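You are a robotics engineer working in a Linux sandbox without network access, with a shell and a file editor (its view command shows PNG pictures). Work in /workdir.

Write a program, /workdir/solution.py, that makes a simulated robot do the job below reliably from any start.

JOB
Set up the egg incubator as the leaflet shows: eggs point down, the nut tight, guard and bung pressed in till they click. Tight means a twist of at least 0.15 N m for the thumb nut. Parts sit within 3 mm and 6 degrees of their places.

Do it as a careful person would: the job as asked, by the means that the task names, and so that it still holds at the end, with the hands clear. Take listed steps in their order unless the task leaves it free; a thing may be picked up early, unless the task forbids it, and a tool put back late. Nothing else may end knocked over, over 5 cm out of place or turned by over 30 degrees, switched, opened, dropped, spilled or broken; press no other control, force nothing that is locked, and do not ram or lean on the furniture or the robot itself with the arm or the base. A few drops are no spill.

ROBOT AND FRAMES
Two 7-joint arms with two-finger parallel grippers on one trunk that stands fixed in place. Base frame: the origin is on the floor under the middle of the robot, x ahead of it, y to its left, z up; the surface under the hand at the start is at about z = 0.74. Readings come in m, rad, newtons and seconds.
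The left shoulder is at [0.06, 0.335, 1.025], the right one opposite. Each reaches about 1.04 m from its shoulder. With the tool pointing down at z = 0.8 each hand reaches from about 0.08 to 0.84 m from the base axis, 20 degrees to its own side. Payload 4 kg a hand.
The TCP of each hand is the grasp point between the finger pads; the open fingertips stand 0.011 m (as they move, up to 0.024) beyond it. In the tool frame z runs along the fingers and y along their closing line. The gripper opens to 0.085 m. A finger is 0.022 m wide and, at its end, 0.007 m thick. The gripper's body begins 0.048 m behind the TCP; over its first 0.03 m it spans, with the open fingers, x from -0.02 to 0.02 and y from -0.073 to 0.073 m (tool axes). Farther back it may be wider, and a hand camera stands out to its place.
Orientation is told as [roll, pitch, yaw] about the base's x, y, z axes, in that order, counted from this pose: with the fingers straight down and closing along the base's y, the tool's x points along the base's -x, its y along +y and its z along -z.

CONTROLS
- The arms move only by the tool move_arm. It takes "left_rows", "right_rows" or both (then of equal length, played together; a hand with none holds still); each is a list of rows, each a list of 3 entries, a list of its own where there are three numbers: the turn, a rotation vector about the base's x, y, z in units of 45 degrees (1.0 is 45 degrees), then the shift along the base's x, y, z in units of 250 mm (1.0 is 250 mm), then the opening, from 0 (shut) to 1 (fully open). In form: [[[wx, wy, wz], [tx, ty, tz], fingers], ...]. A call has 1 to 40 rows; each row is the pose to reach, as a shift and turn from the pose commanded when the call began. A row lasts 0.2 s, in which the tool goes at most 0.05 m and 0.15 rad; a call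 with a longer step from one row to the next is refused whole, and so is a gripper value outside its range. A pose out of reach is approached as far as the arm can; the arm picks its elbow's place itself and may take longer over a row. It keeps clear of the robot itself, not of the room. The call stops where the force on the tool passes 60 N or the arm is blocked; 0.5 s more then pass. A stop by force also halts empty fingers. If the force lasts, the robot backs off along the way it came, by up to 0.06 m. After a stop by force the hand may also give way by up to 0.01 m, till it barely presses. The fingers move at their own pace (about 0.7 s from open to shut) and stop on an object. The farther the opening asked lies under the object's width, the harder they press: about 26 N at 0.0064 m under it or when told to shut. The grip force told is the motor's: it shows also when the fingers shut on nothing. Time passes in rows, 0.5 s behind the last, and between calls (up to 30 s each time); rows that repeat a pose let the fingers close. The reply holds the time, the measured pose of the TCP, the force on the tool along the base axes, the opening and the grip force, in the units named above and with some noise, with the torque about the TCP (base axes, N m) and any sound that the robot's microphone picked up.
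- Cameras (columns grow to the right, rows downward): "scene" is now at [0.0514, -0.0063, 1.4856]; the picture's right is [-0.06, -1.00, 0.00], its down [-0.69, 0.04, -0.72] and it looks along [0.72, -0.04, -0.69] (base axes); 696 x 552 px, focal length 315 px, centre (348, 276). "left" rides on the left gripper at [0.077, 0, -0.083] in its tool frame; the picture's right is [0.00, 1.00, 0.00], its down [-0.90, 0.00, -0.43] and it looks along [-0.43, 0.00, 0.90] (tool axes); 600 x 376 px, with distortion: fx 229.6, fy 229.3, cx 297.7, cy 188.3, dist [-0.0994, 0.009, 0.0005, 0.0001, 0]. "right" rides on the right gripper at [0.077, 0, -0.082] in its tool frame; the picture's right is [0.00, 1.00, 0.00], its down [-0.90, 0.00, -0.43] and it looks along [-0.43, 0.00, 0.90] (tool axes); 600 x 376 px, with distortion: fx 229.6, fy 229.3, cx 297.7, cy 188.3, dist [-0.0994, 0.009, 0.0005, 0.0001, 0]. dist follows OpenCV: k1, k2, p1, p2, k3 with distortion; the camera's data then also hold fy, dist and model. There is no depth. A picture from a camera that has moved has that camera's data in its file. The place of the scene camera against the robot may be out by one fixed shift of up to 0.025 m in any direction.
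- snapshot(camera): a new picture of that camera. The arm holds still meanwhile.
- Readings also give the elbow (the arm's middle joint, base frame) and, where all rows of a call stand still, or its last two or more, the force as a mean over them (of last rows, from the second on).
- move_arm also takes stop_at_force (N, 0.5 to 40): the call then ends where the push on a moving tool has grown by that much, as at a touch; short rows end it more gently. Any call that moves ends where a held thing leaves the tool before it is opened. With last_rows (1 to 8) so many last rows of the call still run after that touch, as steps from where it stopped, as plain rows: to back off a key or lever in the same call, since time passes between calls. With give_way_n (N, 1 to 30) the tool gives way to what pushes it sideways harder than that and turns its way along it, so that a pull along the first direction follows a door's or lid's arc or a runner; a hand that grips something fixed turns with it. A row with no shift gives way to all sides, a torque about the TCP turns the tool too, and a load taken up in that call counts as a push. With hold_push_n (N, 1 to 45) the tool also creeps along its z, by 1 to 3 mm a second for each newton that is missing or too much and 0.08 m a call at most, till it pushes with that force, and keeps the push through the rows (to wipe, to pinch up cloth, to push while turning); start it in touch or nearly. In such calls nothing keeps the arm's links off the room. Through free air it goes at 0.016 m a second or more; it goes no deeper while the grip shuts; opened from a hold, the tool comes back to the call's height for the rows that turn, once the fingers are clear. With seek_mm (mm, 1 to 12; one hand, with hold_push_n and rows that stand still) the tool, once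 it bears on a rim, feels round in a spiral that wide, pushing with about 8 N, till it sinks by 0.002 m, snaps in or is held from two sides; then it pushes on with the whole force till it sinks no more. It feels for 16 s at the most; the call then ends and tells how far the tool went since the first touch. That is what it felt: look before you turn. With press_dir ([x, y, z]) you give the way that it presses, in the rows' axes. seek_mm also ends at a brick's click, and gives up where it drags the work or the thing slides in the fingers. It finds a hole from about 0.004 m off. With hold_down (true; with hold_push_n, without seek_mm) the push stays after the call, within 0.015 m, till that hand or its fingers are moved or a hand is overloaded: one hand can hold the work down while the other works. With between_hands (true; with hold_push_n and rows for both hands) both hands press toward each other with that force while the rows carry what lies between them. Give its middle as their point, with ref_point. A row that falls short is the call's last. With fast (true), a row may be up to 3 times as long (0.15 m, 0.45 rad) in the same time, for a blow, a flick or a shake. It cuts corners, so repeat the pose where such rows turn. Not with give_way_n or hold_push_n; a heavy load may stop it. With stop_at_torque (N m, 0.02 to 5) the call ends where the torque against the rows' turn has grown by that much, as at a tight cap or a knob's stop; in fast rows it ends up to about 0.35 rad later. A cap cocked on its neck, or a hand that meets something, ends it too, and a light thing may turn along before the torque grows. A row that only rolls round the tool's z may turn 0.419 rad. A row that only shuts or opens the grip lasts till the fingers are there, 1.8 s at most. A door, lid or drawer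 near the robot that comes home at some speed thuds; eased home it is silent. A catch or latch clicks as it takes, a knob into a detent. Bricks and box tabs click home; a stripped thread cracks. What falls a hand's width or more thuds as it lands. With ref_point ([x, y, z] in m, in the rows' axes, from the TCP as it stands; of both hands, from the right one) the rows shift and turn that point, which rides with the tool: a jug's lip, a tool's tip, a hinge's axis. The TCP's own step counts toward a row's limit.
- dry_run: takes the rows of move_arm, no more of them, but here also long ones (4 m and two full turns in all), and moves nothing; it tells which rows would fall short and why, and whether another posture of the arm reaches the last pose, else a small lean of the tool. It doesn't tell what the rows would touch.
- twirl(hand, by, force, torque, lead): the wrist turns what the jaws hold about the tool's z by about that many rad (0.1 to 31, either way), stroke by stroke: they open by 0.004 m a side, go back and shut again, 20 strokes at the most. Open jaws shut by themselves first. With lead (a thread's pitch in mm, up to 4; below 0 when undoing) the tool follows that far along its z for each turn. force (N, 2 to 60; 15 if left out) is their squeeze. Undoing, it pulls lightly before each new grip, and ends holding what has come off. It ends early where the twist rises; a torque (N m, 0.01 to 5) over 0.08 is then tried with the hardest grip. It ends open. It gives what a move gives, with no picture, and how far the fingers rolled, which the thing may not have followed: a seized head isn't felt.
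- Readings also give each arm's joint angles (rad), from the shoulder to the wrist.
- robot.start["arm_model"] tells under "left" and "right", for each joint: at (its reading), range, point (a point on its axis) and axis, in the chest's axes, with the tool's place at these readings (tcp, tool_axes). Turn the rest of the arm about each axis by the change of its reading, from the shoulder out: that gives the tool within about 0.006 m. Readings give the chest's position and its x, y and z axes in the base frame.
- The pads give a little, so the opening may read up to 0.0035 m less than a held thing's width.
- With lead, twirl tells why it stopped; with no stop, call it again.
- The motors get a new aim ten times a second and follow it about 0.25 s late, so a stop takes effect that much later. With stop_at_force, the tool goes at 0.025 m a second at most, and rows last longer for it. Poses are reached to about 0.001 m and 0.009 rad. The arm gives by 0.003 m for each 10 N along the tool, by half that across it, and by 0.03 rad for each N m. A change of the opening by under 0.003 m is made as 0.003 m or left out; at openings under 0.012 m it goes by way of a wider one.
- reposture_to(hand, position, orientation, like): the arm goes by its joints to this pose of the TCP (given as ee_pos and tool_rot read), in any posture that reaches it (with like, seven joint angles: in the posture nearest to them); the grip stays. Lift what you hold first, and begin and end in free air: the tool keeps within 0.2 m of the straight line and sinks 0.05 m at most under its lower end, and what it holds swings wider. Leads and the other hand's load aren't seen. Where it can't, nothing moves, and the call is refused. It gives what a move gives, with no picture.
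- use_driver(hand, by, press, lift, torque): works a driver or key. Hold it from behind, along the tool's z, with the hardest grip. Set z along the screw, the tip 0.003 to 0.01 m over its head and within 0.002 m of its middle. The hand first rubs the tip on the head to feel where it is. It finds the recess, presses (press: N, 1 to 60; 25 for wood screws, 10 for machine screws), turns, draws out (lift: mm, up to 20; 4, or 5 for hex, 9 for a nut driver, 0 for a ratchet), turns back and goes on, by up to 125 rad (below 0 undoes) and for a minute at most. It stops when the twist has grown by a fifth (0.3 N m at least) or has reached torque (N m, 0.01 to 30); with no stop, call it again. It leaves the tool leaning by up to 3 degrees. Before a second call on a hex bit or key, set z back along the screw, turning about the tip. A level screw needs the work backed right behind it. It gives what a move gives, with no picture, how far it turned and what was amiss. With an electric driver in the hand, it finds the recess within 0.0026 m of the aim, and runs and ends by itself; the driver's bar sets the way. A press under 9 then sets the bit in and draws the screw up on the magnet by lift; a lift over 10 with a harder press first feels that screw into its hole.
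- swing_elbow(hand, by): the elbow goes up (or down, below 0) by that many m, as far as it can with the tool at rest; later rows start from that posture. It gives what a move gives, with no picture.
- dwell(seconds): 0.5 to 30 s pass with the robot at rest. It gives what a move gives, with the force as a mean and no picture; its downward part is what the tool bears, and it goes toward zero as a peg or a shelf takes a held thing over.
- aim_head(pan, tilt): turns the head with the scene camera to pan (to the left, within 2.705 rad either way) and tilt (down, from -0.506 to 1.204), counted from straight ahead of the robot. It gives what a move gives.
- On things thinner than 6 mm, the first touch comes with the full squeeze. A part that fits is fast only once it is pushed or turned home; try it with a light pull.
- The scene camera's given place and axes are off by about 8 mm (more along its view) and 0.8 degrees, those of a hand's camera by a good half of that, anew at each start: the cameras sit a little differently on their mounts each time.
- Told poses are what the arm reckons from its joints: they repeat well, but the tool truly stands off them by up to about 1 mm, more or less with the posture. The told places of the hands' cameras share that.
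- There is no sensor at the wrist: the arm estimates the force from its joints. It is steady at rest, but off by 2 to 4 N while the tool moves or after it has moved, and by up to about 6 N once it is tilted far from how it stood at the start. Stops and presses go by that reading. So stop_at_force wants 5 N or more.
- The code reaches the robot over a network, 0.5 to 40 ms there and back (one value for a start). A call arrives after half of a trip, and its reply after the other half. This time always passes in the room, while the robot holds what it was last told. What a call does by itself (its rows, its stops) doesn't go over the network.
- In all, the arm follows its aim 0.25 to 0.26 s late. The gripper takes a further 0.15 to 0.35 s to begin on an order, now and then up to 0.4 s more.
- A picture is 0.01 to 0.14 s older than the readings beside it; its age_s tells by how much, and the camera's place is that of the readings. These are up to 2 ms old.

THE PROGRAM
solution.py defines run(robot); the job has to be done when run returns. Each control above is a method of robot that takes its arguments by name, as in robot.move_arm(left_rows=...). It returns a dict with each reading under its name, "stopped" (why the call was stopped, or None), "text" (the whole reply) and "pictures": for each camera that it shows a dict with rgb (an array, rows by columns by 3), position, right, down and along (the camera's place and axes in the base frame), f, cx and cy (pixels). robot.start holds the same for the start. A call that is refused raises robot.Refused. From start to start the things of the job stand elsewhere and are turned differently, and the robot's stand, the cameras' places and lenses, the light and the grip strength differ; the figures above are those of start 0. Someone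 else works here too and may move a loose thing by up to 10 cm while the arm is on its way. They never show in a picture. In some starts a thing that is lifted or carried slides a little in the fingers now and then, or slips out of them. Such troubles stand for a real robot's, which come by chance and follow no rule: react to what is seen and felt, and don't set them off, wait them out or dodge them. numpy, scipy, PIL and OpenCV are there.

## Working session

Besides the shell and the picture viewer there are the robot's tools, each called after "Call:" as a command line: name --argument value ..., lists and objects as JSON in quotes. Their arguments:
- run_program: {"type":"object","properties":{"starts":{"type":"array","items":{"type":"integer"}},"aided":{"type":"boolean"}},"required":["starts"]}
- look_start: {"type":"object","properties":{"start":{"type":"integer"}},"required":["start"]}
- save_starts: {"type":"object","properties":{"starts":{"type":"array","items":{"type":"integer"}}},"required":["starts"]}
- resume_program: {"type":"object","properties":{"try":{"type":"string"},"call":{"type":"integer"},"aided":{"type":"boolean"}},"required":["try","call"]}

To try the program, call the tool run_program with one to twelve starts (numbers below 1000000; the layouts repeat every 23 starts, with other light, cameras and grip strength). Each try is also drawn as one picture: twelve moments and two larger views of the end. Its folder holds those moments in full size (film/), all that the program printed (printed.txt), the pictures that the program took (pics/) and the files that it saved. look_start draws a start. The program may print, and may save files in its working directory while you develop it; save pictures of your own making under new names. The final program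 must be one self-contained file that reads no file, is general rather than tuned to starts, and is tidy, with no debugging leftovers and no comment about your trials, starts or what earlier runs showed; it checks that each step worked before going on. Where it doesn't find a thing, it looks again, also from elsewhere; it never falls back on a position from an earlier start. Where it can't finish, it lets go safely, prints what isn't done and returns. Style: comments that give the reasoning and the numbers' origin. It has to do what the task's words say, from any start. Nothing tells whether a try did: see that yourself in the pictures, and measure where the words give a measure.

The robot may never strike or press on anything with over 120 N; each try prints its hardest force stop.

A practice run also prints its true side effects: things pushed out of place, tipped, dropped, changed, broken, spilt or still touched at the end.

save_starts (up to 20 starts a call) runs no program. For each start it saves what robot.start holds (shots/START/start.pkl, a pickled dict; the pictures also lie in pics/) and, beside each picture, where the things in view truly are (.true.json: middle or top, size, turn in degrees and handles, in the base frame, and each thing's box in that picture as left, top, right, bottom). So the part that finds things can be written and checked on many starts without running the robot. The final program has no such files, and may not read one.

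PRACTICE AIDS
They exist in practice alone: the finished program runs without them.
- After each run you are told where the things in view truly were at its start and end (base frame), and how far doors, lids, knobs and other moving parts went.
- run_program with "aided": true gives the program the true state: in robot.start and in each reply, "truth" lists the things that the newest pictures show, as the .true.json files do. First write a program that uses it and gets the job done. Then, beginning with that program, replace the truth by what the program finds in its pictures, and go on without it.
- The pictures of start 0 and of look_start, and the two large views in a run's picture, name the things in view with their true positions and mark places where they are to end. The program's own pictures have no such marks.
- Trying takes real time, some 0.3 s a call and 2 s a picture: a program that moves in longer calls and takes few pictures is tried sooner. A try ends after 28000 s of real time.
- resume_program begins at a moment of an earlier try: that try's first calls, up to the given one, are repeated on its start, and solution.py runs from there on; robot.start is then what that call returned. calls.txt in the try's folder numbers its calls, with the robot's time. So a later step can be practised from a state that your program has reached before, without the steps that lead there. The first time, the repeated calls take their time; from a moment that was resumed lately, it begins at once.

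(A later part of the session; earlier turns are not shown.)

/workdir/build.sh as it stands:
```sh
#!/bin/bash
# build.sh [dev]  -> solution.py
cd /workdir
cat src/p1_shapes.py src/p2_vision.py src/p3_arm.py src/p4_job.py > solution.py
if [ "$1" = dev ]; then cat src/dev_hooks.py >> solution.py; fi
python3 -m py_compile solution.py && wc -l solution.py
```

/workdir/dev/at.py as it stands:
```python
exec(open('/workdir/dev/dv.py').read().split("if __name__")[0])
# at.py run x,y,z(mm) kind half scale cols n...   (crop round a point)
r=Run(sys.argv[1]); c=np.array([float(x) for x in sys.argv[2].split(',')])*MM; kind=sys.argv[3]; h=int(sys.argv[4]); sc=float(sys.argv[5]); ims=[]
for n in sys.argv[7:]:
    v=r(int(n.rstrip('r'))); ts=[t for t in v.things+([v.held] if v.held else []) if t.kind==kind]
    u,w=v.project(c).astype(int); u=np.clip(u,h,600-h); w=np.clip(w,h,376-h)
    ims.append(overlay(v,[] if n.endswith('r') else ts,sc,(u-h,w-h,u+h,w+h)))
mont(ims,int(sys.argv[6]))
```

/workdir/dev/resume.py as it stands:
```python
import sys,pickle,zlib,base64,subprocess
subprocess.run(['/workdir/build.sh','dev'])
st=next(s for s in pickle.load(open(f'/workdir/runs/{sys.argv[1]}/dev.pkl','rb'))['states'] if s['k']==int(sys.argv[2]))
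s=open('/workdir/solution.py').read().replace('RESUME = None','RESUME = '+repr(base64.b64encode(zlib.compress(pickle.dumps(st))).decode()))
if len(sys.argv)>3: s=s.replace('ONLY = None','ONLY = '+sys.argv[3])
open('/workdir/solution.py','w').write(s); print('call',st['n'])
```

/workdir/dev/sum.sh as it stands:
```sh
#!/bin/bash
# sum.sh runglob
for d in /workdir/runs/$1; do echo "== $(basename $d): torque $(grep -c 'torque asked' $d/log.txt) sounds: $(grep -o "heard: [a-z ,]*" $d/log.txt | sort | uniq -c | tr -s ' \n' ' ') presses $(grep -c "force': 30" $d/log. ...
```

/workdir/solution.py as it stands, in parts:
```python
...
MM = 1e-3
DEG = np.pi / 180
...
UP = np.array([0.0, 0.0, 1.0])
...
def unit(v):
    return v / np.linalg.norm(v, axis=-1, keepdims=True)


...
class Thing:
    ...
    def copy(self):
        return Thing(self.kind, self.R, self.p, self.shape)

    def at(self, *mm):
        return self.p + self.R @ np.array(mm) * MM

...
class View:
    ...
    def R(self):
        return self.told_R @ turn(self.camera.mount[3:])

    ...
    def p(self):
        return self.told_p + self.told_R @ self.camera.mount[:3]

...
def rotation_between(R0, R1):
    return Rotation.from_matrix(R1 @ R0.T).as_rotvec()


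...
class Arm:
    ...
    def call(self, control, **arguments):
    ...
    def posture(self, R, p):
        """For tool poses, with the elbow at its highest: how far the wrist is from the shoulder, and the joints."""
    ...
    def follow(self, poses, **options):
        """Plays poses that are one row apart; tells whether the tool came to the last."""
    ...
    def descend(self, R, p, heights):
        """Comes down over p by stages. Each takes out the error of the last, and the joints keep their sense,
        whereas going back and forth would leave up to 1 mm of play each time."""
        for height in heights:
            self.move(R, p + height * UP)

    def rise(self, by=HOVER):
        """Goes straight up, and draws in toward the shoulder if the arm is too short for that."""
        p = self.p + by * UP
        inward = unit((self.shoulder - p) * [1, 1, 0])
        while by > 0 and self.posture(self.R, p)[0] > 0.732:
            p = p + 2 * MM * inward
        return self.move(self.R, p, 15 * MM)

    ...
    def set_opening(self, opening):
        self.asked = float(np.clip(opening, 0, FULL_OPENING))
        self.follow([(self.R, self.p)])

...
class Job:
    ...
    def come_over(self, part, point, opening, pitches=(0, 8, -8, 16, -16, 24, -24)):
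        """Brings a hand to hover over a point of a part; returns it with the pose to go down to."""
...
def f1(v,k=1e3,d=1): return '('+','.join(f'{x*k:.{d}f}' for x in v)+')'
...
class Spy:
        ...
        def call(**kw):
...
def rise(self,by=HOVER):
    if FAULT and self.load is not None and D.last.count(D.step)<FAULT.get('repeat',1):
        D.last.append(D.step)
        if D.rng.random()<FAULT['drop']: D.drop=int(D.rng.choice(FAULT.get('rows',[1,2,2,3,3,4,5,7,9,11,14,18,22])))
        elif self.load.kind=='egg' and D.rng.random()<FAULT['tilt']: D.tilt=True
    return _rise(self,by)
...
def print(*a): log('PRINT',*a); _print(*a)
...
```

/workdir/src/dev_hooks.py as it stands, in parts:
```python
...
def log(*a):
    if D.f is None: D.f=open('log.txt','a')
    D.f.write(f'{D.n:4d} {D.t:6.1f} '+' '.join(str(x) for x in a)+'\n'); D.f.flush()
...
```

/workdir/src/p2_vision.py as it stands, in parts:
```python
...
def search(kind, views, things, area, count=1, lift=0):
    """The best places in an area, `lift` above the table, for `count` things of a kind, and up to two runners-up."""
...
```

```bash
cd /workdir && ls runs/033_start134 && cat dev/check.py | head -30; dev/sum.sh '03[23]*'; head -c 600 runs/033_start134/calls.txt
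```

```text
calls.txt
dev.pkl
film
film.png
log.txt
pics
printed.txt
solution.py
"""Measures the end state of runs from the truth lines pasted on stdin or found in the run folder."""
import re,sys,glob,numpy as np
== 032_start124: torque 0 sounds:  presses 0
== 032_start125: torque 1 sounds:  2 heard: snap  presses 2
== 032_start126: torque 1 sounds:  2 heard: snap  presses 2
== 032_start127: torque 1 sounds:  2 heard: snap  presses 2
== 032_start128: torque 1 sounds:  2 heard: snap  presses 2
== 032_start129: torque 1 sounds:  2 heard: snap  presses 2
== 033_start124: torque 1 sounds:  2 heard: snap  presses 4
== 033_start130: torque 1 sounds:  2 heard: snap  presses 2
== 033_start131: torque 1 sounds:  2 heard: snap  presses 2
== 033_start132: torque 1 sounds:  2 heard: snap  presses 2
== 033_start133: torque 1 sounds:  2 heard: snap  presses 2
== 033_start134: torque 1 sounds:  2 heard: snap  presses 2
1 4.8 s move_arm
2 7.3 s move_arm
3 9.6 s move_arm
4 9.6 s snapshot
5 11.7 s move_arm
6 11.7 s snapshot
7 13.8 s move_arm
8 13.8 s snapshot
9 15.8 s move_arm
10 15.8 s snapshot
11 17.8 s move_arm
12 17.8 s snapshot
13 20.1 s move_arm
14 20.1 s snapshot
15 23.5 s move_arm
16 23.5 s snapshot
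17 26.9 s move_arm
18 26.9 s snapshot
19 31.6 s move_arm
20 36.5 s move_arm
21 37.9 s move_arm
22 37.9 s snapshot
23 40.0 s move_arm
24 40.1 s snapshot
25 42.2 s move_arm
26 42.2 s snapshot
27 44.1 s move_arm
28 44.2 s snapshot
29 46.6 s move_arm
30 46.7 s snapshot
31 50.0 s move_arm
32 50.0 s snapshot
33 53
```

```bash
cd /workdir && grep -E "force': 30|STEP (2|3|12|13)|PLAN (guard|bung)|inspect (guard|bung)|PRINT|lower (guard|bung)|heard" runs/033_start124/log.txt | cut -c1-250
```

```text
  64  128.6 STEP 2 the guard cpu 25 real 142
  64  128.6 PLAN guard (375.9,-21.1,740.0) right cost 2.1 w 16 room 12 Seat (773.0,-89.6,791.3) t0 0.1s
  81  154.3 lower guard True before (-0.1,-0.2,8.8) (0.0,-0.0,0.1) after (0.4,0.2,2.3) F (0.7,-2.7,2.0) 
  85  157.1 inspect guard:0.81(773.9,-89.2,794.3) t0.7 off seat (0.4,0.6,3.0) dyaw 0.0
  91  170.0    . move_ r 37 {'stop_at_force': 30} (775.5,-89.2,842.5) (-0.1,17.7,-165.1) F (-0.3,-4.2,2.4) op 0.0 27.2 q   stopped in row 35 (right hand): the force on the tool changed by as much as was asked; the commanded pose now  ['heard: snap']
  92  171.7 STEP 3 the egg plate cpu 27 real 177
 342  762.9 STEP 12 the bung cpu 60 real 778
 342  762.9 PLAN bung (531.7,85.0,740.0) right cost 2.5 w 27 room 12 Seat (772.5,-90.1,843.9) t0 0.4s
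 360  796.5 lower bung True before (-0.0,0.5,12.1) (-0.0,-0.1,-0.1) after (0.2,-0.8,5.6) F (0.0,-3.9,2.9) 
 364  799.3 inspect bung:0.73(771.4,-89.8,851.6) t0.3 off seat (-0.9,-0.5,7.8) dyaw 0.1
 370  812.7    . move_ r 40 {'stop_at_force': 30} (766.4,-92.3,894.1) (0.2,25.8,-150.2) F (-4.2,-3.5,2.1) op 0.0 27.1 q   stopped in row 37 (right hand): the force on the tool changed by as much as was asked; the commanded pose now  
 371  814.4 PLAN bung (770.6,-89.4,850.8) right cost 3.4 w 27 room 12 Seat (772.3,-89.3,843.8) t0 0.4s
 385  838.7 PLAN bung (580.0,-340.0,740.0) right cost 2.2 w 27 room 12 Seat (772.3,-89.3,843.8) t0 0.3s
 387  845.2 PRINT Setback: the bung is not where it was.
 392  852.8 PLAN bung (584.6,-344.2,740.0) right cost 2.3 w 27 room 12 Seat (773.2,-85.9,843.8) t0 0.3s
 408  877.9 lower bung True before (0.3,0.6,11.9) (-0.1,-0.0,-0.2) after (0.3,0.0,5.7) F (-0.2,-3.5,2.4) 
 412  881.3 inspect bung:0.72(773.5,-89.4,851.1) t0.4 off seat (-0.3,-0.6,7.4) dyaw 0.0
 418  894.1    . move_ r 40 {'stop_at_force': 30} (768.9,-91.0,894.4) (-0.2,24.7,-150.1) F (-2.5,-4.4,1.6) op 0.0 26.8 q   stopped in row 34 (right hand): the force on the tool changed by as much as was asked; the commanded pose now  
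 419  895.8 PLAN bung (772.5,-89.0,850.7) right cost 3.4 w 27 room 12 Seat (773.8,-88.9,843.7) t0 0.3s
 433  920.1 PLAN bung (460.0,40.0,740.0) right cost 2.3 w 27 room 12 Seat (773.8,-88.9,843.7) t0 0.3s
 449  942.4 lower bung True before (-0.4,0.7,11.6) (0.4,0.4,0.1) after (0.0,0.5,7.4) F (-1.0,-3.5,-1.5) stop
 453  945.2 inspect bung:0.73(773.3,-88.9,850.8) t0.2 off seat (-0.3,-0.1,7.2) dyaw 0.1
 459  958.2    . move_ r 40 {'stop_at_force': 30} (768.6,-89.7,890.0) (0.2,24.7,-150.3) F (-0.5,-3.3,-2.4) op 0.0 29.5 q   stopped in row 36 (right hand): the force on the tool changed by as much as was asked; the commanded pose now  ['heard: snap']
 460  959.9 STEP 13 the thermometer cpu 69 real 975
 499 1037.4 PRINT done sim 1037 cpu 74 real 1044
```

```bash
cd /workdir && awk '$1>=364 && $1<=380' runs/033_start124/log.txt | cut -c1-220; cat dev/press.py | head -20; python3 dev/at.py 033_start124 772,-90,860 bung 45 4 3 362r 364r 373r 377r 425r 455r
```

```text
 364  799.3 look right
 364  799.3 refit [362, 364] cover:0.56(674.2,-108.7,781.8) t0.0 moved (-0.0,-0.1,0.0)
 364  799.3 inspect bung:0.73(771.4,-89.8,851.6) t0.3 off seat (-0.9,-0.5,7.8) dyaw 0.1
 365  801.1    . move_ r 5  (771.0,-90.1,967.4) (-0.2,23.8,-150.3) F (-1.1,-1.6,-1.3) op 12.2 0.0 q    
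 366  801.1 look right
 366  801.1 refit [366] bung:0.71(770.6,-89.4,850.8) t0.3 moved (-0.8,0.3,0.0)
 367  802.3    . move_ r 1  (771.5,-89.9,967.5) (-0.2,23.8,-150.2) F (-1.0,-1.5,-1.1) op 0.0 28.2 q    
 368  803.9    . move_ r 5  (770.8,-89.8,906.4) (0.1,24.0,-150.1) F (-0.3,-3.1,0.0) op 0.0 28.2 q    
 369  804.8    . move_ r 2  (770.9,-88.9,901.6) (0.1,24.0,-149.6) F (-1.5,-2.0,-0.8) op 0.0 28.5 q    
 370  812.7    . move_ r 40 {'stop_at_force': 30} (766.4,-92.3,894.1) (0.2,25.8,-150.2) F (-4.2,-3.5,2.1) op 0.0 27.1 q   stopped in row 37 (right hand): the force on the tool changed by as much as was asked; the command
 371  814.4    . move_ r 6  (767.7,-91.8,962.6) (0.3,26.0,-150.2) F (0.1,-2.6,-1.5) op 0.0 28.0 q    
 371  814.4 PLAN bung (770.6,-89.4,850.8) right cost 3.4 w 27 room 12 Seat (772.3,-89.3,843.8) t0 0.4s
 372  816.8    . move_ r 7  (762.7,-88.7,953.4) (-0.4,22.7,176.0) F (-1.1,-2.6,-1.2) op 38.8 0.1 q    
 373  816.8 look right
 373  816.8 refit [373] bung:0.73(769.3,-91.2,850.8) t0.3 moved (-1.2,-1.7,0.0)
 374  817.8    . move_ r 2  (761.3,-91.2,940.8) (-0.4,22.2,176.0) F (-0.9,-2.4,-1.3) op 38.8 0.1 q    
 375  818.7    . move_ r 2  (761.0,-90.0,929.1) (-0.1,22.5,176.5) F (-0.3,-3.7,-2.0) op 38.8 0.1 q    
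 376  821.4    . move_ r 11 {'stop_at_force': 10} (761.3,-90.9,883.5) (0.0,22.5,176.5) F (0.0,-3.5,-0.7) op 38.8 0.0 q    
 377  821.4 look right
 377  821.4 refit [377] bung:0.62(769.5,-90.8,850.8) t1.6 moved (0.2,0.1,-0.0)
 377  821.4 refit [373, 377] bung:0.69(769.5,-91.0,851.2) t0.3 moved (0.2,0.2,0.4)
 378  823.3    . move_ r 1  (761.6,-91.2,884.4) (0.0,22.5,176.5) F (-0.2,-3.6,-0.8) op 28.1 36.0 q    
 379  825.0    . move_ r 6  (761.8,-91.1,953.8) (0.0,22.5,176.5) F (-1.4,-2.6,-1.4) op 28.1 35.7 q    
 380  829.5    . move_ r 19  (577.5,-332.3,842.9) (0.0,22.4,105.1) F (-1.2,-3.3,0.0) op 28.1 35.5 q (0.6,0.8,0.6,1.6,-0.1,0.8,-1.4)   
import re,glob,sys,numpy as np
rows=[]
for f in sorted(sum([glob.glob(f'/workdir/runs/{g}/log.txt') for g in sys.argv[1:]],[])):
    prev=None
    for l in open(f):
        m=re.search(r'\. move_ ([lr]) (\d+) (\{.*?\})? ?\(([^)]*)\) \(([^)]*)\) F \(([^)]*)\)',l)
        if not m: continue
        p,r,F=[np.array([float(x) for x in m[i].split(',')]) for i in(4,5,6)]
        if m[3] and re.search(r"force': (28|30|40)",m[3]):
            sh=np.array([60,335*(1 if m[1]=='l' else -1)]); u=p[:2]-sh; d=np.linalg.norm(u); u/=d; t=np.array([-u[1],u[0]])
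            dp=p-prev[0]; dF=F-prev[2]
            rows.append((d,f.split('/')[3],m[1],'bung' if p[2]>870 else 'guard',prev[1][1],r[1]-prev[1][1],dp[:2]@u,dp[:2]@t,dp[2],dF[:2]@u,dF[:2]@t,dF[2],int(m[2]),'stop' if 'stopped' in l else '','snap' if 'snap' in l else 'NONE'))
        prev=p,r,F
for r in sorted(rows):
    if not r[13] or r[14]=='NONE' or r[0]>640: print('%4.0f %-13s %s %-5s pitch %5.1f %+.1f slide rad %5.1f tan %5.1f dz %5.1f F rad %5.1f tan %5.1f z %5.1f rows %d %s %s'%r)
print(len(rows),sum(r[14]=='NONE' for r in rows))
```

View /workdir/pics/m1.png

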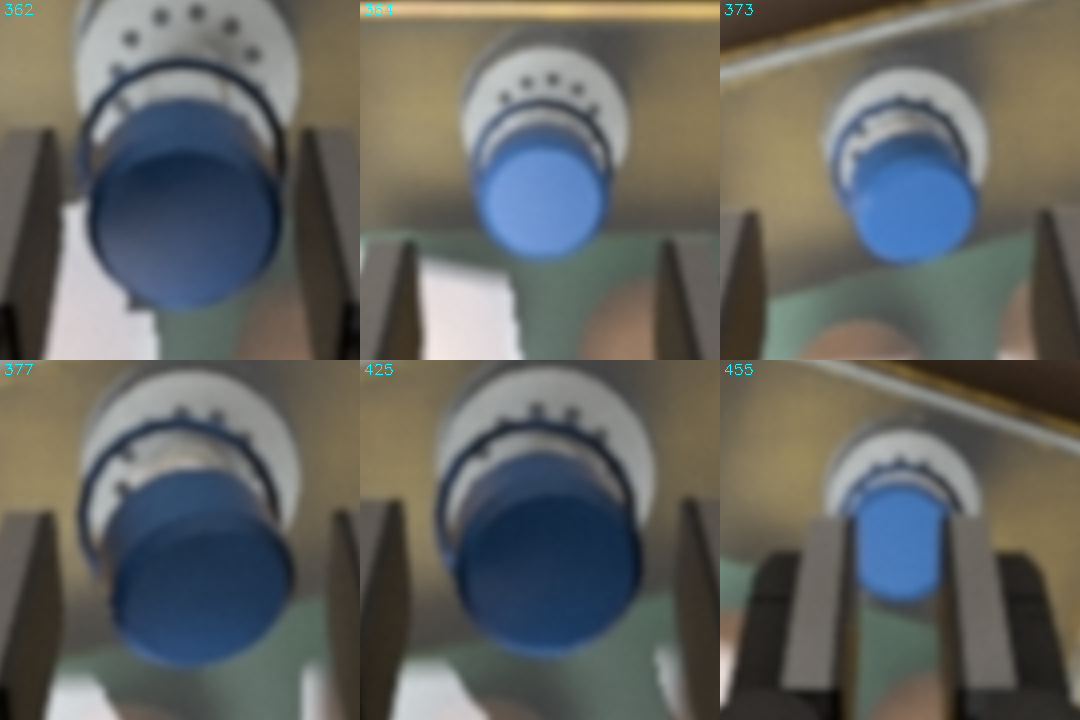

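```bash
cd /workdir && python3 dev/press.py '027*' '028*' '03[0-3]*'
```

```text
 644 032_start127  l bung  pitch   0.2 +0.0 slide rad  -3.2 tan  -0.1 dz -11.4 F rad  -0.9 tan   0.7 z   0.9 rows 34 stop snap
 650 028_start119  r guard pitch   0.1 +0.5 slide rad  -1.1 tan  -1.0 dz  -5.0 F rad   0.1 tan  -1.3 z   3.0 rows 30 stop snap
 652 033_start130  r guard pitch   0.1 +1.3 slide rad  -1.1 tan   0.0 dz  -5.9 F rad  -1.3 tan   0.5 z   0.5 rows 31 stop snap
 656 033_start130  r bung  pitch   7.8 +1.0 slide rad  -3.0 tan   0.3 dz -11.3 F rad  -2.2 tan   0.8 z   2.2 rows 35 stop snap
 671 033_start132  r guard pitch   8.0 +0.6 slide rad  -2.5 tan  -0.7 dz  -6.3 F rad  -0.6 tan  -1.0 z   1.5 rows 32 stop snap
 674 033_start132  r bung  pitch   8.0 +1.6 slide rad  -2.0 tan  -0.8 dz -11.6 F rad  -1.7 tan  -0.1 z   3.3 rows 36 stop snap
 691 028_start123  l guard pitch   7.9 +0.7 slide rad  -2.5 tan  -0.8 dz  -6.6 F rad   0.1 tan   1.3 z   5.2 rows 33 stop snap
 747 033_start124  r bung  pitch  24.0 +1.8 slide rad  -5.4 tan  -1.8 dz  -7.5 F rad  -3.0 tan  -0.5 z   2.9 rows 40 stop NONE
 750 033_start124  r bung  pitch  24.2 +0.5 slide rad  -4.7 tan  -0.6 dz  -6.8 F rad  -2.4 tan  -0.3 z   4.1 rows 40 stop NONE
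 750 033_start124  r bung  pitch  24.0 +0.7 slide rad  -5.1 tan   1.5 dz -11.3 F rad  -0.4 tan   0.0 z  -1.1 rows 40 stop snap
 757 033_start124  r guard pitch  16.0 +1.7 slide rad  -2.7 tan  -0.9 dz  -6.4 F rad  -1.7 tan  -2.2 z   2.7 rows 37 stop snap
50 2
```

```bash
cd /workdir && python3 dev/resume.py 033_start124 13 && cat >> solution.py <<'E'
def _exp(job):
    bung=[t for t in job.built if t.kind=='bung'][0]; cover=[t for t in job.built if t.kind=='cover'][0]
    for pitches in ((24,),(32,)):
        try: arm,R,p=job.come_over(bung,bung.at(0,0,20),0,pitches)
        except Trouble as e: print(e); continue
        arm.set_opening(0)
        away=unit((p-arm.shoulder)*[1,1,0]); tan=np.cross(UP,away)
        for slant in (0,0.12,0.22,0.33):
            arm.descend(R,p,[10*MM,4*MM]); arm.follow([(arm.R,arm.p)]*3); F0=np.array(arm.reply[arm.side+'_force']); p0=arm.p.copy(); R0=arm.R.copy()
            aim=p-UP*24*MM-away*slant*24*MM
            poses=[(R,p0+(p-p0)*s) for s in(.3,.6,1)]+[(R,p+(aim-p)*s) for s in np.r_[np.linspace(.05,1,20),1,1,1]]
            arm.follow(poses); F=np.array(arm.reply[arm.side+'_force'])-F0; d=arm.p-p0; lag=arm.p-aim
            print(pitches,slant,'F rad %.1f tan %.1f z %.1f'%(F@away,F@tan,F[2]),'moved rad %.1f tan %.1f z %.1f'%(d@away/MM,d@tan/MM,d[2]/MM),'lag rad %.1f z %.1f'%(lag@away/MM,lag[2]/MM),'turn',f1(rotation_between(R0,arm.R),1/DEG),'span %.3f'%arm.posture(R,p)[0])
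            lagv=arm.p-aim
            arm.call('move_arm',**{arm.side+'_rows':[[[0,0,0],((p+UP*10*MM-aim)*s/0.25).tolist(),0] for s in(.25,.5,.75,1,1)]})
        arm.rise()
Job.steps=lambda self:[(str(k),lambda:_exp(self)) for k in range(14)]
E
```

```text
2053 solution.py
call 460
```

Call:
resume_program --try "033_start124" --call 460

```text
start 124: the program ran to its end; ended at 1056 s after 49 calls; force stops 0; side effects: none; picture: runs/034_start124/film.png
truly, at the start (base frame, m): incubator base middle [0.675, -0.109, 0.772], turned -169.0 degrees; water pot middle [0.456, 0.01, 0.758], turned 73.0 degrees; egg plate middle [0.508, -0.365, 0.757], turned 14.0 degrees; hatching egg middle [0.668, -0.309, 0.768], turned -168.0 degrees; hatching egg middle [0.792, -0.375, 0.78], turned -90.0 degrees; hatching egg middle [0.767, -0.509, 0.768], turned 100.0 degrees; hatching egg middle [0.81, -0.228, 0.759], turned 3.0 degrees; hatching egg middle [0.665, -0.593, 0.768], turned -74.0 degrees; hatching egg middle [0.761, -0.587, 0.768], turned 109.0 degrees; incubator cover middle [0.705, 0.257, 0.784], turned 173.0 degrees; thermometer middle [0.609, -0.519, 0.755], turned -117.0 degrees; pot guard middle [0.377, -0.02, 0.752], turned 112.0 degrees; thumb nut middle [0.593, 0.031, 0.751], turned -131.0 degrees; filler bung middle [0.533, 0.086, 0.75], turned 93.0 degrees
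truly, at the end (base frame, m): incubator base middle [0.675, -0.109, 0.772], turned -169.0 degrees; water pot middle [0.773, -0.09, 0.78], turned -21.0 degrees; egg plate middle [0.646, -0.115, 0.799], turned -169.0 degrees; hatching egg middle [0.701, -0.072, 0.798], turned -154.0 degrees; hatching egg middle [0.713, -0.135, 0.798], turned -124.0 degrees; hatching egg middle [0.592, -0.158, 0.798], turned -140.0 degrees; hatching egg middle [0.652, -0.146, 0.798], turned 41.0 degrees; hatching egg middle [0.64, -0.084, 0.798], turned 131.0 degrees; hatching egg middle [0.579, -0.095, 0.798], turned 133.0 degrees; incubator cover middle [0.674, -0.109, 0.826], turned -169.0 degrees; thermometer middle [0.609, -0.519, 0.755], turned -117.0 degrees; pot guard middle [0.773, -0.09, 0.804], turned 4.0 degrees; thumb nut middle [0.615, -0.121, 0.799], turned -1.0 degrees; filler bung middle [0.773, -0.09, 0.854], turned 12.0 degrees; thermometer block middle [0.69, -0.525, 0.755], turned -90.0 degrees; queen cage middle [0.57, 0.925, 0.772], turned -90.0 degrees
(24,) 0 F rad -8.0 tan -1.2 z 22.7 moved rad 2.1 tan -0.9 z -4.9 lag rad 1.8 z 23.3 turn (-0.1,-0.6,0.4) span 0.651
(24,) 0.12 F rad -5.7 tan -0.2 z 22.3 moved rad 0.5 tan 1.0 z -5.4 lag rad 3.0 z 23.2 turn (0.2,-1.0,-0.0) span 0.651
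(24,) 0.22 F rad -1.6 tan -0.5 z 22.2 moved rad 0.7 tan 0.5 z -4.7 lag rad 5.3 z 23.4 turn (0.6,-1.5,-0.5) span 0.651
(24,) 0.33 F rad -0.1 tan -0.3 z 22.5 moved rad -2.1 tan -0.5 z -5.1 lag rad 6.2 z 23.3 turn (0.5,-2.3,-0.0) span 0.651
(32,) 0 F rad -9.8 tan -0.8 z 25.6 moved rad 2.7 tan -0.2 z -5.4 lag rad 2.1 z 22.9 turn (0.8,-0.6,-0.1) span 0.652
(32,) 0.12 F rad -7.3 tan -0.3 z 24.6 moved rad -0.2 tan -0.8 z -4.5 lag rad 2.5 z 23.0 turn (1.0,-1.2,0.5) span 0.652
(32,) 0.22 F rad -3.1 tan -0.7 z 23.3 moved rad -1.6 tan -0.1 z -5.3 lag rad 4.2 z 23.1 turn (1.1,-2.0,0.0) span 0.652
(32,) 0.33 F rad 2.2 tan 0.7 z 22.7 moved rad -1.7 tan 0.0 z -4.9 lag rad 6.4 z 23.3 turn (0.3,-1.7,-0.6) span 0.652
done sim 1051 cpu 1 real 917
```

```bash
cd /workdir && ./build.sh dev && rm -rf src_033 && cp -r src src_033 && df -h /workdir | tail -1
```

```text
2053 solution.py
/dev/vda        252G  5.4G   76G   7% /
```

Call:
run_program --starts '[135,136,137,138,139,140]'

```text
start 135: the program ran to its end; ended at 893 s after 419 calls; force stops 0; side effects: none; picture: runs/035_start135/film.png
truly, at the start (base frame, m): incubator base middle [0.585, -0.1, 0.772], turned -90.0 degrees; water pot middle [0.72, 0.035, 0.758], turned 22.0 degrees; egg plate middle [0.474, -0.382, 0.757], turned 164.0 degrees; hatching egg middle [0.469, -0.137, 0.768], turned -87.0 degrees; hatching egg middle [0.715, -0.537, 0.768], turned 166.0 degrees; hatching egg middle [0.834, -0.37, 0.768], turned -145.0 degrees; hatching egg middle [0.557, -0.555, 0.768], turned 101.0 degrees; hatching egg middle [0.71, -0.215, 0.768], turned 53.0 degrees; hatching egg middle [0.677, -0.444, 0.78], turned -90.0 degrees; incubator cover middle [0.613, 0.284, 0.784], turned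 -30.0 degrees; thermometer middle [0.784, -0.242, 0.755], turned -114.0 degrees; pot guard middle [0.339, -0.07, 0.752], turned 126.0 degrees; thumb nut middle [0.749, 0.118, 0.751], turned -178.0 degrees; filler bung middle [0.529, 0.109, 0.75], turned -11.0 degrees; egg stand middle [0.71, -0.382, 0.755], turned -90.0 degrees; thermometer block middle [0.64, -0.525, 0.755], turned -90.0 degrees
truly, at the end (base frame, m): incubator base middle [0.585, -0.1, 0.772], turned -90.0 degrees; water pot middle [0.585, 0.0, 0.78], turned 112.0 degrees; egg plate middle [0.585, -0.13, 0.799], turned -90.0 degrees; hatching egg middle [0.553, -0.068, 0.798], turned -105.0 degrees; hatching egg middle [0.553, -0.192, 0.798], turned -105.0 degrees; hatching egg middle [0.617, -0.067, 0.798], turned -56.0 degrees; hatching egg middle [0.553, -0.13, 0.798], turned -152.0 degrees; hatching egg middle [0.617, -0.129, 0.798], turned 83.0 degrees; hatching egg middle [0.617, -0.191, 0.798], turned -30.0 degrees; incubator cover middle [0.585, -0.099, 0.826], turned -90.0 degrees; thermometer middle [0.585, -0.194, 0.839], turned 165.0 degrees; pot guard middle [0.585, 0.0, 0.804], turned 51.0 degrees; thumb nut middle [0.585, -0.161, 0.799], turned 120.0 degrees; filler bung middle [0.584, 0.001, 0.854], turned -180.0 degrees; thermometer block middle [0.64, -0.525, 0.755], turned -90.0 degrees; cage block middle [0.52, 0.925, 0.755], turned -90.0 degrees
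Setback: the egg is not between the fingers.
done sim 889 cpu 74 real 877

start 136: the program ran to its end; ended at 774 s after 353 calls; force stops 0; side effects: none; picture: runs/035_start136/film.png
truly, at the start (base frame, m): incubator base middle [0.585, -0.05, 0.772], turned -90.0 degrees; water pot middle [0.432, -0.035, 0.758], turned 173.0 degrees; egg plate middle [0.381, -0.3, 0.757], turned -87.0 degrees; hatching egg middle [0.774, -0.08, 0.768], turned 37.0 degrees; hatching egg middle [0.826, -0.359, 0.768], turned 89.0 degrees; hatching egg middle [0.631, -0.557, 0.768], turned -150.0 degrees; hatching egg middle [0.703, -0.119, 0.768], turned 88.0 degrees; hatching egg middle [0.76, -0.473, 0.768], turned -138.0 degrees; hatching egg middle [0.628, -0.278, 0.768], turned 155.0 degrees; incubator cover middle [0.705, 0.35, 0.784], turned -21.0 degrees; thermometer middle [0.508, -0.512, 0.755], turned 83.0 degrees; pot guard middle [0.485, 0.13, 0.752], turned -93.0 degrees; thumb nut middle [0.697, 0.115, 0.751], turned -97.0 degrees; filler bung middle [0.747, 0.007, 0.75], turned 39.0 degrees
truly, at the end (base frame, m): incubator base middle [0.585, -0.051, 0.772], turned -90.0 degrees; water pot middle [0.586, 0.049, 0.78], turned -62.0 degrees; egg plate middle [0.585, -0.08, 0.799], turned -90.0 degrees; hatching egg middle [0.553, -0.142, 0.798], turned 67.0 degrees; hatching egg middle [0.617, -0.018, 0.798], turned 175.0 degrees; hatching egg middle [0.553, -0.08, 0.798], turned -45.0 degrees; hatching egg middle [0.617, -0.08, 0.798], turned 104.0 degrees; hatching egg middle [0.553, -0.018, 0.798], turned -3.0 degrees; hatching egg middle [0.617, -0.142, 0.798], turned 94.0 degrees; incubator cover middle [0.584,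 -0.051, 0.826], turned -90.0 degrees; thermometer middle [0.584, -0.146, 0.839], turned -152.0 degrees; pot guard middle [0.586, 0.049, 0.804], turned -137.0 degrees; thumb nut middle [0.585, -0.112, 0.799], turned -73.0 degrees; filler bung middle [0.584, 0.049, 0.854], turned -37.0 degrees; thermometer block middle [0.64, -0.475, 0.755], turned -90.0 degrees
Setback: the cover slipped out of the fingers.
done sim 770 cpu 58 real 823

start 137: the program ran to its end; ended at 771 s after 349 calls; force stops 0; side effects: none; picture: runs/035_start137/film.png
truly, at the start (base frame, m): incubator base middle [0.579, -0.129, 0.772], turned -91.0 degrees; water pot middle [0.5, 0.138, 0.758], turned -10.0 degrees; egg plate middle [0.445, -0.475, 0.757], turned 157.0 degrees; hatching egg middle [0.777, -0.136, 0.768], turned -124.0 degrees; hatching egg middle [0.708, -0.58, 0.768], turned 105.0 degrees; hatching egg middle [0.766, -0.29, 0.768], turned -137.0 degrees; hatching egg middle [0.436, -0.278, 0.768], turned -15.0 degrees; hatching egg middle [0.77, -0.583, 0.768], turned 0.0 degrees; hatching egg middle [0.772, -0.216, 0.768], turned -110.0 degrees; incubator cover middle [0.726, 0.235, 0.784], turned -14.0 degrees; thermometer middle [0.604, -0.659, 0.755], turned 48.0 degrees; pot guard middle [0.625, 0.083, 0.752], turned 164.0 degrees; thumb nut middle [0.421, -0.145, 0.751], turned 131.0 degrees; filler bung middle [0.733, -0.074, 0.75], turned 78.0 degrees; egg stand middle [0.71, -0.425, 0.755], turned -90.0 degrees; thermometer block middle [0.64, -0.575, 0.755], turned -90.0 degrees
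truly, at the end (base frame, m): incubator base middle [0.579, -0.129, 0.772], turned -91.0 degrees; water pot middle [0.581, -0.029, 0.78], turned 34.0 degrees; egg plate middle [0.58, -0.159, 0.799], turned -91.0 degrees; hatching egg middle [0.547, -0.221, 0.798], turned -94.0 degrees; hatching egg middle [0.612, -0.16, 0.798], turned 119.0 degrees; hatching egg middle [0.548, -0.097, 0.798], turned -106.0 degrees; hatching egg middle [0.548, -0.159, 0.798], turned -16.0 degrees; hatching egg middle [0.612, -0.098, 0.798], turned 120.0 degrees; hatching egg middle [0.611, -0.222, 0.798], turned 160.0 degrees; incubator cover middle [0.58, -0.129, 0.826], turned -90.0 degrees; thermometer middle [0.579, -0.225, 0.839], turned -166.0 degrees; pot guard middle [0.581, -0.029, 0.804], turned 179.0 degrees; thumb nut middle [0.578, -0.19, 0.799], turned 18.0 degrees; filler bung middle [0.58, -0.029, 0.854], turned -164.0 degrees; thermometer block middle [0.64, -0.575, 0.755], turned -90.0 degrees; cage block middle [0.52, 0.875, 0.755], turned -90.0 degrees
done sim 766 cpu 53 real 852

start 138: the program ran to its end; ended at 734 s after 340 calls; force stops 0; side effects: none; picture: runs/035_start138/film.png
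truly, at the start (base frame, m): incubator base middle [0.599, 0.043, 0.772], turned -93.0 degrees; water pot middle [0.422, -0.021, 0.758], turned 25.0 degrees; egg plate middle [0.542, -0.242, 0.757], turned -89.0 degrees; hatching egg middle [0.701, -0.398, 0.768], turned -89.0 degrees; hatching egg middle [0.821, -0.303, 0.768], turned 86.0 degrees; hatching egg middle [0.801, -0.389, 0.768], turned 161.0 degrees; hatching egg middle [0.74, -0.462, 0.768], turned -101.0 degrees; hatching egg middle [0.438, -0.183, 0.768], turned -172.0 degrees; hatching egg middle [0.571, -0.445, 0.768], turned 156.0 degrees; incubator cover middle [0.698, 0.398, 0.784], turned 168.0 degrees; thermometer middle [0.517, -0.535, 0.755], turned -11.0 degrees; pot guard middle [0.448, -0.101, 0.752], turned 0.0 degrees; thumb nut middle [0.74, -0.105, 0.751], turned -82.0 degrees; filler bung middle [0.666, 0.259, 0.75], turned -178.0 degrees; thermometer block middle [0.64, -0.425, 0.755], turned -90.0 degrees; egg stand middle [0.71, -0.275, 0.755], turned -90.0 degrees
truly, at the end (base frame, m): incubator base middle [0.599, 0.043, 0.772], turned -93.0 degrees; water pot middle [0.605, 0.142, 0.78], turned 73.0 degrees; egg plate middle [0.598, 0.013, 0.799], turned -92.0 degrees; hatching egg middle [0.633, 0.074, 0.798], turned 118.0 degrees; hatching egg middle [0.563, -0.047, 0.798], turned 128.0 degrees; hatching egg middle [0.627, -0.05, 0.798], turned -70.0 degrees; hatching egg middle [0.569, 0.077, 0.798], turned 15.0 degrees; hatching egg middle [0.63, 0.012, 0.798], turned -84.0 degrees; hatching egg middle [0.566, 0.015, 0.798], turned 138.0 degrees; incubator cover middle [0.599, 0.042, 0.826], turned -92.0 degrees; thermometer middle [0.595, -0.052, 0.839], turned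 -152.0 degrees; pot guard middle [0.605, 0.142, 0.804], turned 28.0 degrees; thumb nut middle [0.596, -0.018, 0.799], turned -26.0 degrees; filler bung middle [0.603, 0.142, 0.854], turned 15.0 degrees; thermometer block middle [0.64, -0.425, 0.755], turned -90.0 degrees
done sim 729 cpu 52 real 761

start 139: the program ran to its end; ended at 781 s after 358 calls; force stops 0; side effects: none; picture: runs/035_start139/film.png
truly, at the start (base frame, m): incubator base middle [0.512, 0.098, 0.772], turned -3.0 degrees; water pot middle [0.339, 0.226, 0.758], turned -90.0 degrees; egg plate middle [0.392, -0.298, 0.757], turned -21.0 degrees; hatching egg middle [0.771, 0.066, 0.768], turned -138.0 degrees; hatching egg middle [0.709, -0.365, 0.768], turned 75.0 degrees; hatching egg middle [0.71, -0.082, 0.768], turned 156.0 degrees; hatching egg middle [0.792, -0.353, 0.768], turned 29.0 degrees; hatching egg middle [0.53, -0.036, 0.768], turned 109.0 degrees; hatching egg middle [0.479, -0.111, 0.768], turned 14.0 degrees; incubator cover middle [0.626, 0.46, 0.784], turned -34.0 degrees; thermometer middle [0.6, -0.056, 0.755], turned 127.0 degrees; pot guard middle [0.63, 0.251, 0.752], turned 136.0 degrees; thumb nut middle [0.7, 0.172, 0.751], turned -146.0 degrees; filler bung middle [0.47, 0.226, 0.75], turned 153.0 degrees; egg stand middle [0.71, -0.225, 0.755], turned -90.0 degrees
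truly, at the end (base frame, m): incubator base middle [0.512, 0.098, 0.772], turned -3.0 degrees; water pot middle [0.413, 0.102, 0.78], turned -63.0 degrees; egg plate middle [0.542, 0.096, 0.799], turned -3.0 degrees; hatching egg middle [0.482, 0.131, 0.798], turned -154.0 degrees; hatching egg middle [0.479, 0.067, 0.798], turned 27.0 degrees; hatching egg middle [0.603, 0.061, 0.798], turned 65.0 degrees; hatching egg middle [0.606, 0.125, 0.798], turned 87.0 degrees; hatching egg middle [0.541, 0.064, 0.798], turned -90.0 degrees; hatching egg middle [0.544, 0.128, 0.798], turned 87.0 degrees; incubator cover middle [0.511, 0.098, 0.826], turned -3.0 degrees; thermometer middle [0.606, 0.095, 0.839], turned -33.0 degrees; pot guard middle [0.413, 0.102, 0.804], turned -106.0 degrees; thumb nut middle [0.573, 0.095, 0.799], turned -151.0 degrees; filler bung middle [0.411, 0.103, 0.854], turned 75.0 degrees; thermometer block middle [0.64, -0.375, 0.755], turned -90.0 degrees
done sim 776 cpu 59 real 828

start 140: the program ran to its end; ended at 786 s after 369 calls; force stops 0; side effects: none; picture: runs/035_start140/film.png
truly, at the start (base frame, m): incubator base middle [0.499, -0.158, 0.772], turned -171.0 degrees; water pot middle [0.509, 0.068, 0.758], turned -112.0 degrees; egg plate middle [0.523, -0.35, 0.757], turned 177.0 degrees; hatching egg middle [0.72, -0.26, 0.768], turned -16.0 degrees; hatching egg middle [0.729, -0.575, 0.768], turned -152.0 degrees; hatching egg middle [0.747, -0.496, 0.768], turned -148.0 degrees; hatching egg middle [0.761, -0.149, 0.768], turned -37.0 degrees; hatching egg middle [0.681, -0.378, 0.78], turned -90.0 degrees; hatching egg middle [0.563, -0.538, 0.768], turned 126.0 degrees; incubator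 cover middle [0.787, 0.241, 0.784], turned -173.0 degrees; thermometer middle [0.844, -0.388, 0.755], turned 95.0 degrees; pot guard middle [0.693, 0.0, 0.752], turned -1.0 degrees; thumb nut middle [0.549, 0.138, 0.751], turned 21.0 degrees; filler bung middle [0.728, 0.062, 0.75], turned 171.0 degrees; egg stand middle [0.713, -0.378, 0.755], turned -90.0 degrees; thermometer block middle [0.64, -0.525, 0.755], turned -90.0 degrees
truly, at the end (base frame, m): incubator base middle [0.498, -0.158, 0.772], turned -171.0 degrees; water pot middle [0.598, -0.142, 0.78], turned -57.0 degrees; egg plate middle [0.469, -0.163, 0.799], turned -171.0 degrees; hatching egg middle [0.474, -0.194, 0.798], turned -171.0 degrees; hatching egg middle [0.535, -0.185, 0.798], turned -142.0 degrees; hatching egg middle [0.525, -0.121, 0.798], turned 161.0 degrees; hatching egg middle [0.413, -0.204, 0.798], turned 1.0 degrees; hatching egg middle [0.402, -0.141, 0.798], turned -6.0 degrees; hatching egg middle [0.464, -0.131, 0.798], turned -120.0 degrees; incubator cover middle [0.499, -0.158, 0.826], turned -171.0 degrees; thermometer middle [0.406, -0.173, 0.839], turned -141.0 degrees; pot guard middle [0.598, -0.142, 0.804], turned -37.0 degrees; thumb nut middle [0.438, -0.168, 0.799], turned 16.0 degrees; filler bung middle [0.598, -0.141, 0.854], turned 135.0 degrees; thermometer block middle [0.64, -0.525, 0.755], turned -90.0 degrees; cage block middle [0.52, 0.925, 0.755], turned -90.0 degrees
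Setback: the plate is not between the fingers.
done sim 783 cpu 56 real 841
```

```bash
cd /workdir && cat > dev/margins.py <<'E'
import re,glob,sys,collections,numpy as np
S=collections.defaultdict(list)
for f in sorted(sum([glob.glob(f'/workdir/runs/{g}/log.txt') for g in sys.argv[1:]],[])):
    name=f.split('/')[3].replace('_start','/'); step=''
    for l in open(f):
        n=l.split()[0]; tag=f'{name}:{n}'
        if m:=re.search(r'STEP (\d+)',l):
            step=m[1]
            if step=='1': S['survey calls (neg)'].append((-int(n),tag))
        if m:=re.search(r'refit \[[^]]*\] (\w+):([\d.]+)',l):
            if float(m[2])>0.05: S['refit '+m[1]].append((float(m[2]),tag))
        if m:=re.search(r'LOST (\w+):.*rate ([\d.]+)',l): S['LOST (neg rate)'].append((-float(m[2]),tag+m[1]))
        if m:=re.search(r'inspect (\w+):([\d.]+).* t([\d.]+).*off seat \(([^)]*)\)',l):
            S['inspect '+m[1]].append((float(m[2]),tag)); o=eval(m[4]); S['off (neg)'].append((-round(np.hypot(*o[:2]),1),tag+m[1])); S['tilt (neg)'].append((-float(m[3]),tag+m[1]))
        if m:=re.search(r'lower (\w+) False',l): S['lower False'].append((0,tag+m[1]))
        if m:=re.search(r'PLAN (\w+) .*cost ([\d.]+) w (\d+) room (\d+)',l): S['cost (neg)'].append((-float(m[2]),tag+m[1]+m[4]))
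        if re.search(r'\. (swing|repos)|REFUSED|DRAWN',l): S['elbow'].append((0,tag+l.split()[3]))
        if m:=re.search(r'calib \w+ base:([\d.]+)',l): S['calib'].append((float(m[1]),tag))
for k in sorted(S):
    v=sorted(S[k]); print(k,len(v),'|',' '.join(f'{a:g}@{b}' for a,b in v[:(12 if k in('lower False','elbow') else 4)]))
E
python3 dev/margins.py '027*' '028*' '032*' '033*' '035*'; dev/sum.sh '035*'
```

```text
LOST (neg rate) 13 | -0.42@028/120:382bung -0.1@035/140:92plate -0.08@032/126:350bung -0.07@033/124:387bung
calib 59 | 0.79@033/133:18 0.8@035/139:18 0.81@033/131:18 0.83@028/121:17
cost (neg) 435 | -19.9@035/135:198egg12 -19.4@032/127:321thermometer12 -18.8@033/133:318thermometer12 -18.6@027/114:267egg12
inspect bung 32 | 0.63@032/126:375 0.65@032/129:313 0.67@032/126:331 0.7@027/112:304
inspect cover 29 | 0.55@032/125:300 0.6@028/118:295 0.6@033/134:302 0.61@032/127:292
inspect egg 179 | 0.68@032/126:223 0.68@035/139:230 0.71@032/126:174 0.73@032/126:199
inspect guard 29 | 0.7@033/134:86 0.72@035/135:79 0.73@027/112:81 0.73@027/117:85
inspect nut 58 | 0.77@027/117:132 0.77@033/124:134 0.78@035/140:137 0.8@033/132:141
inspect plate 29 | 0.67@035/139:107 0.68@027/116:106 0.69@028/120:108 0.69@032/128:121
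inspect pot 29 | 0.62@032/125:60 0.71@035/140:59 0.74@033/131:59 0.75@033/133:59
inspect thermometer 29 | 0.53@032/126:419 0.54@035/138:339 0.58@028/121:341 0.62@027/115:341
lower False 2 | 0@028/122:377thermometer 0@035/135:406thermometer
off (neg) 414 | -4.8@028/120:380bung -4.6@032/126:331bung -1.5@033/130:80guard -1.5@035/136:352thermometer
refit base 333 | 0.38@033/130:154 0.45@027/117:64 0.48@033/133:108 0.51@027/114:263
refit block 6 | 0.84@033/130:154 0.86@033/131:100 0.87@033/124:392 0.88@035/140:97
refit bung 151 | 0.58@033/124:394 0.62@033/124:377 0.64@028/120:345 0.66@028/118:297
refit cover 285 | 0.31@033/131:353 0.32@033/131:351 0.36@032/126:409 0.42@032/126:407
refit egg 576 | 0.44@027/117:255 0.44@035/135:219 0.49@028/122:272 0.49@033/131:275
refit guard 118 | 0.53@028/123:77 0.6@032/127:77 0.64@032/126:82 0.64@033/131:66
refit nut 121 | 0.6@028/123:125 0.62@032/126:125 0.65@028/122:127 0.66@033/133:114
refit plate 669 | 0.41@033/130:259 0.52@032/126:269 0.57@033/124:309 0.58@033/124:317
refit pot 145 | 0.16@032/128:82 0.16@032/128:84 0.48@028/118:74 0.5@027/117:77
refit stand 6 | 0.52@033/130:154 0.62@028/122:248 0.63@027/114:263 0.73@035/140:97
refit thermometer 150 | 0.54@033/132:338 0.56@028/120:401 0.57@032/126:388 0.6@027/112:329
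survey calls (neg) 29 | -49@028/123:49 -48@033/132:48 -44@027/117:44 -44@032/129:44
tilt (neg) 414 | -6@028/119:239egg -5.1@028/119:215egg -4.7@033/124:273egg -4.5@027/116:182egg
== 035_start135: torque 1 sounds:  2 heard: snap  presses 2
== 035_start136: torque 1 sounds:  2 heard: snap  presses 2
== 035_start137: torque 1 sounds:  2 heard: snap  presses 2
== 035_start138: torque 1 sounds:  2 heard: snap  presses 2
== 035_start139: torque 1 sounds:  2 heard: snap  presses 2
== 035_start140: torque 1 sounds:  2 heard: snap  presses 2
```

```bash
cd /workdir && p(){ echo "== $1"; awk -v a=$2 -v b=$3 '$1>=a && $1<=b' runs/$1/log.txt | grep -vE '   \. |thing | look ' | cut -c1-170; }; p 033_start131 345 365; p 032_start126 320 352; p 033_start130 257 261; p 035_start135 198 222; python3 dev/dv.py 033_start131 2 1 - 351 353 362 364
```

```text
== 033_start131
 347  754.5 refit [347] thermometer:0.63(568.7,-560.0,756.1) t90.8 moved (0.2,-0.7,1.1)
 347  754.5 refit [343, 347] thermometer:0.61(568.6,-560.0,755.4) t90.0 moved (0.0,-0.6,0.9)
 351  765.3 load thermometer:0.00(599.8,-89.1,886.4) t0.1 px 0.38 slip (-0.4,1.0,-0.4) (-0.1,0.9,0.1) illus (0.6,0.1,-0.8) (0.0,0.4,0.0) 
 351  765.3 refit [351] cover:0.32(504.3,-89.5,781.8) t0.0 moved (-0.5,0.7,-0.1)
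 353  767.3 load thermometer:0.00(599.5,-88.9,863.5) t0.0 px 0.34 slip (-0.4,1.0,-0.4) (-0.1,0.8,0.1) illus (0.6,0.1,-0.8) (0.0,0.4,0.0) 
 353  767.3 refit [351, 353] cover:0.31(505.3,-90.0,782.0) t0.0 moved (1.0,-0.5,0.3)
 357  777.0 lower thermometer True before (0.2,0.3,35.9) (-0.0,-0.0,-0.1) after (0.2,0.2,6.6) F (0.6,-0.1,0.8) 
 364  797.3 refit [362, 364] cover:0.68(505.1,-90.2,781.7) t0.0 moved (-0.2,-0.1,-0.3)
 364  797.3 inspect thermometer:0.74(600.4,-88.9,816.7) t0.2 off seat (0.2,-0.2,-0.0) dyaw -0.3
 364  797.3 PRINT done sim 797 cpu 59 real 805
== 032_start126
 321  699.7 load bung:0.00(411.9,-44.7,914.3) t0.3 px 0.82 slip (0.6,0.9,-1.9) (0.0,-1.6,0.0) illus (0.3,0.0,-0.2) (-0.0,0.4,-0.0) APPLIED bung:0.00(412.7,-43.6,912.4) t1
 321  699.7 refit [321] cover:0.87(510.6,-36.9,781.8) t0.0 moved (-0.7,-0.0,-0.2)
 323  702.5 load bung:0.00(411.4,-44.1,866.1) t0.3 px 0.91 slip (0.9,0.9,-2.3) (0.0,-2.1,0.0) illus (0.3,0.0,-0.2) (-0.0,0.4,-0.0) APPLIED bung:0.00(412.5,-42.9,863.8) t2
 323  702.5 refit [321, 323] cover:0.80(510.8,-36.7,781.5) t0.0 moved (0.2,0.2,-0.3)
 327  707.1 lower bung True before (0.0,0.7,11.9) (-0.1,-0.2,0.3) after (0.4,-0.2,3.9) F (0.5,-0.8,0.3) 
 331  709.9 refit [329, 331] cover:0.73(511.3,-36.6,781.2) t0.0 moved (0.5,0.1,-0.3)
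 331  709.9 inspect bung:0.67(415.1,-41.5,848.4) t0.2 off seat (3.5,3.0,5.1) dyaw -0.0
 331  709.9 PLAN bung (415.1,-41.5,848.4) right cost 1.9 w 27 room 12 Seat (411.6,-44.5,843.2) t0 1.2s
 335  722.4 refit [335] bung:0.75(415.3,-42.8,848.4) t0.2 moved (0.2,-1.3,0.0)
 339  727.0 refit [339] bung:0.70(415.5,-44.2,849.3) t0.8 moved (0.1,-1.3,0.9)
 339  727.0 refit [335, 339] bung:0.66(415.5,-43.7,849.4) t0.2 moved (0.1,-0.8,1.0)
 344  734.4 load bung:0.00(420.4,-240.7,809.6) t0.3 px 1.43 slip (-0.4,-0.7,0.6) (-0.0,-0.7,0.0) illus (-0.1,0.1,-0.3) (-0.0,-0.0,-0.0) APPLIED bung:0.00(420.0,-241.5,810
 348  743.2 PLAN bung (420.0,-240.0,740.0) right cost 1.0 w 27 room 12 Seat (411.6,-44.5,843.2) t0 0.7s
 350  746.3 refit [350] LOST bung:0.00(420.0,-240.0,740.0) t0.0 rate 0.08 moved 
 350  746.3 PRINT Setback: the bung is not where it was.
== 033_start130
 259  618.9 refit [257, 259] plate:0.41(667.2,-31.2,782.5) t0.0 moved (0.0,0.0,0.0)
 259  618.9 inspect egg:0.89(690.2,34.9,771.2) t1.2 off seat (0.5,-0.0,0.2) dyaw 0.0
 259  618.9 STEP 10 egg 6 cpu 48 real 688
 259  618.9 PLAN egg (748.3,-394.0,752.0) right cost 8.1 w 43 room 12 Seat (708.6,-87.4,771.0) t0 0.2s
 261  622.5 refit [261] egg:0.87(748.2,-393.7,752.0) t0.0 moved (-0.2,0.3,0.0)
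== 035_start135
 198  509.9 CLOSER egg:0.83(471.0,-46.0,754.8) t79.0 -> egg:0.84(471.2,-46.0,754.8) t79.0
 198  509.9 PLAN egg (471.2,-46.0,754.8) right cost 19.9 w 56 room 12 Thing (339.2,-199.2,754.8) t79 3.5s
 200  517.5 refit [200] egg:0.78(471.3,-46.0,754.8) t79.0 moved (0.2,-0.0,0.0)
 204  522.2 refit [204] egg:0.68(471.3,-46.0,753.9) t78.5 moved (-0.2,0.1,-0.6)
 204  522.2 refit [200, 204] egg:0.74(471.3,-46.0,754.2) t79.0 moved (-0.2,0.0,-0.6)
 209  530.5 load egg:0.00(339.3,-199.5,824.3) t78.9 px 0.35 slip (0.1,-0.3,-0.0) (-0.2,-0.2,0.2) illus (-0.0,-0.0,0.1) (-0.2,0.1,-0.1) 
 213  539.6 PLAN egg (339.2,-199.2,754.8) right cost 9.5 w 43 room 12 Seat (617.5,-191.8,770.6) t0 1.3s
 215  546.3 refit [215] egg:0.76(339.1,-200.4,754.8) t79.0 moved (0.1,-1.0,0.0)
 219  551.0 refit [219] egg:0.44(337.0,-200.9,754.3) t78.7 moved (-1.0,0.9,-0.3)
 219  551.0 refit [215, 219] egg:0.59(338.4,-200.3,754.5) t79.0 moved (-0.4,0.4,-0.3)
```

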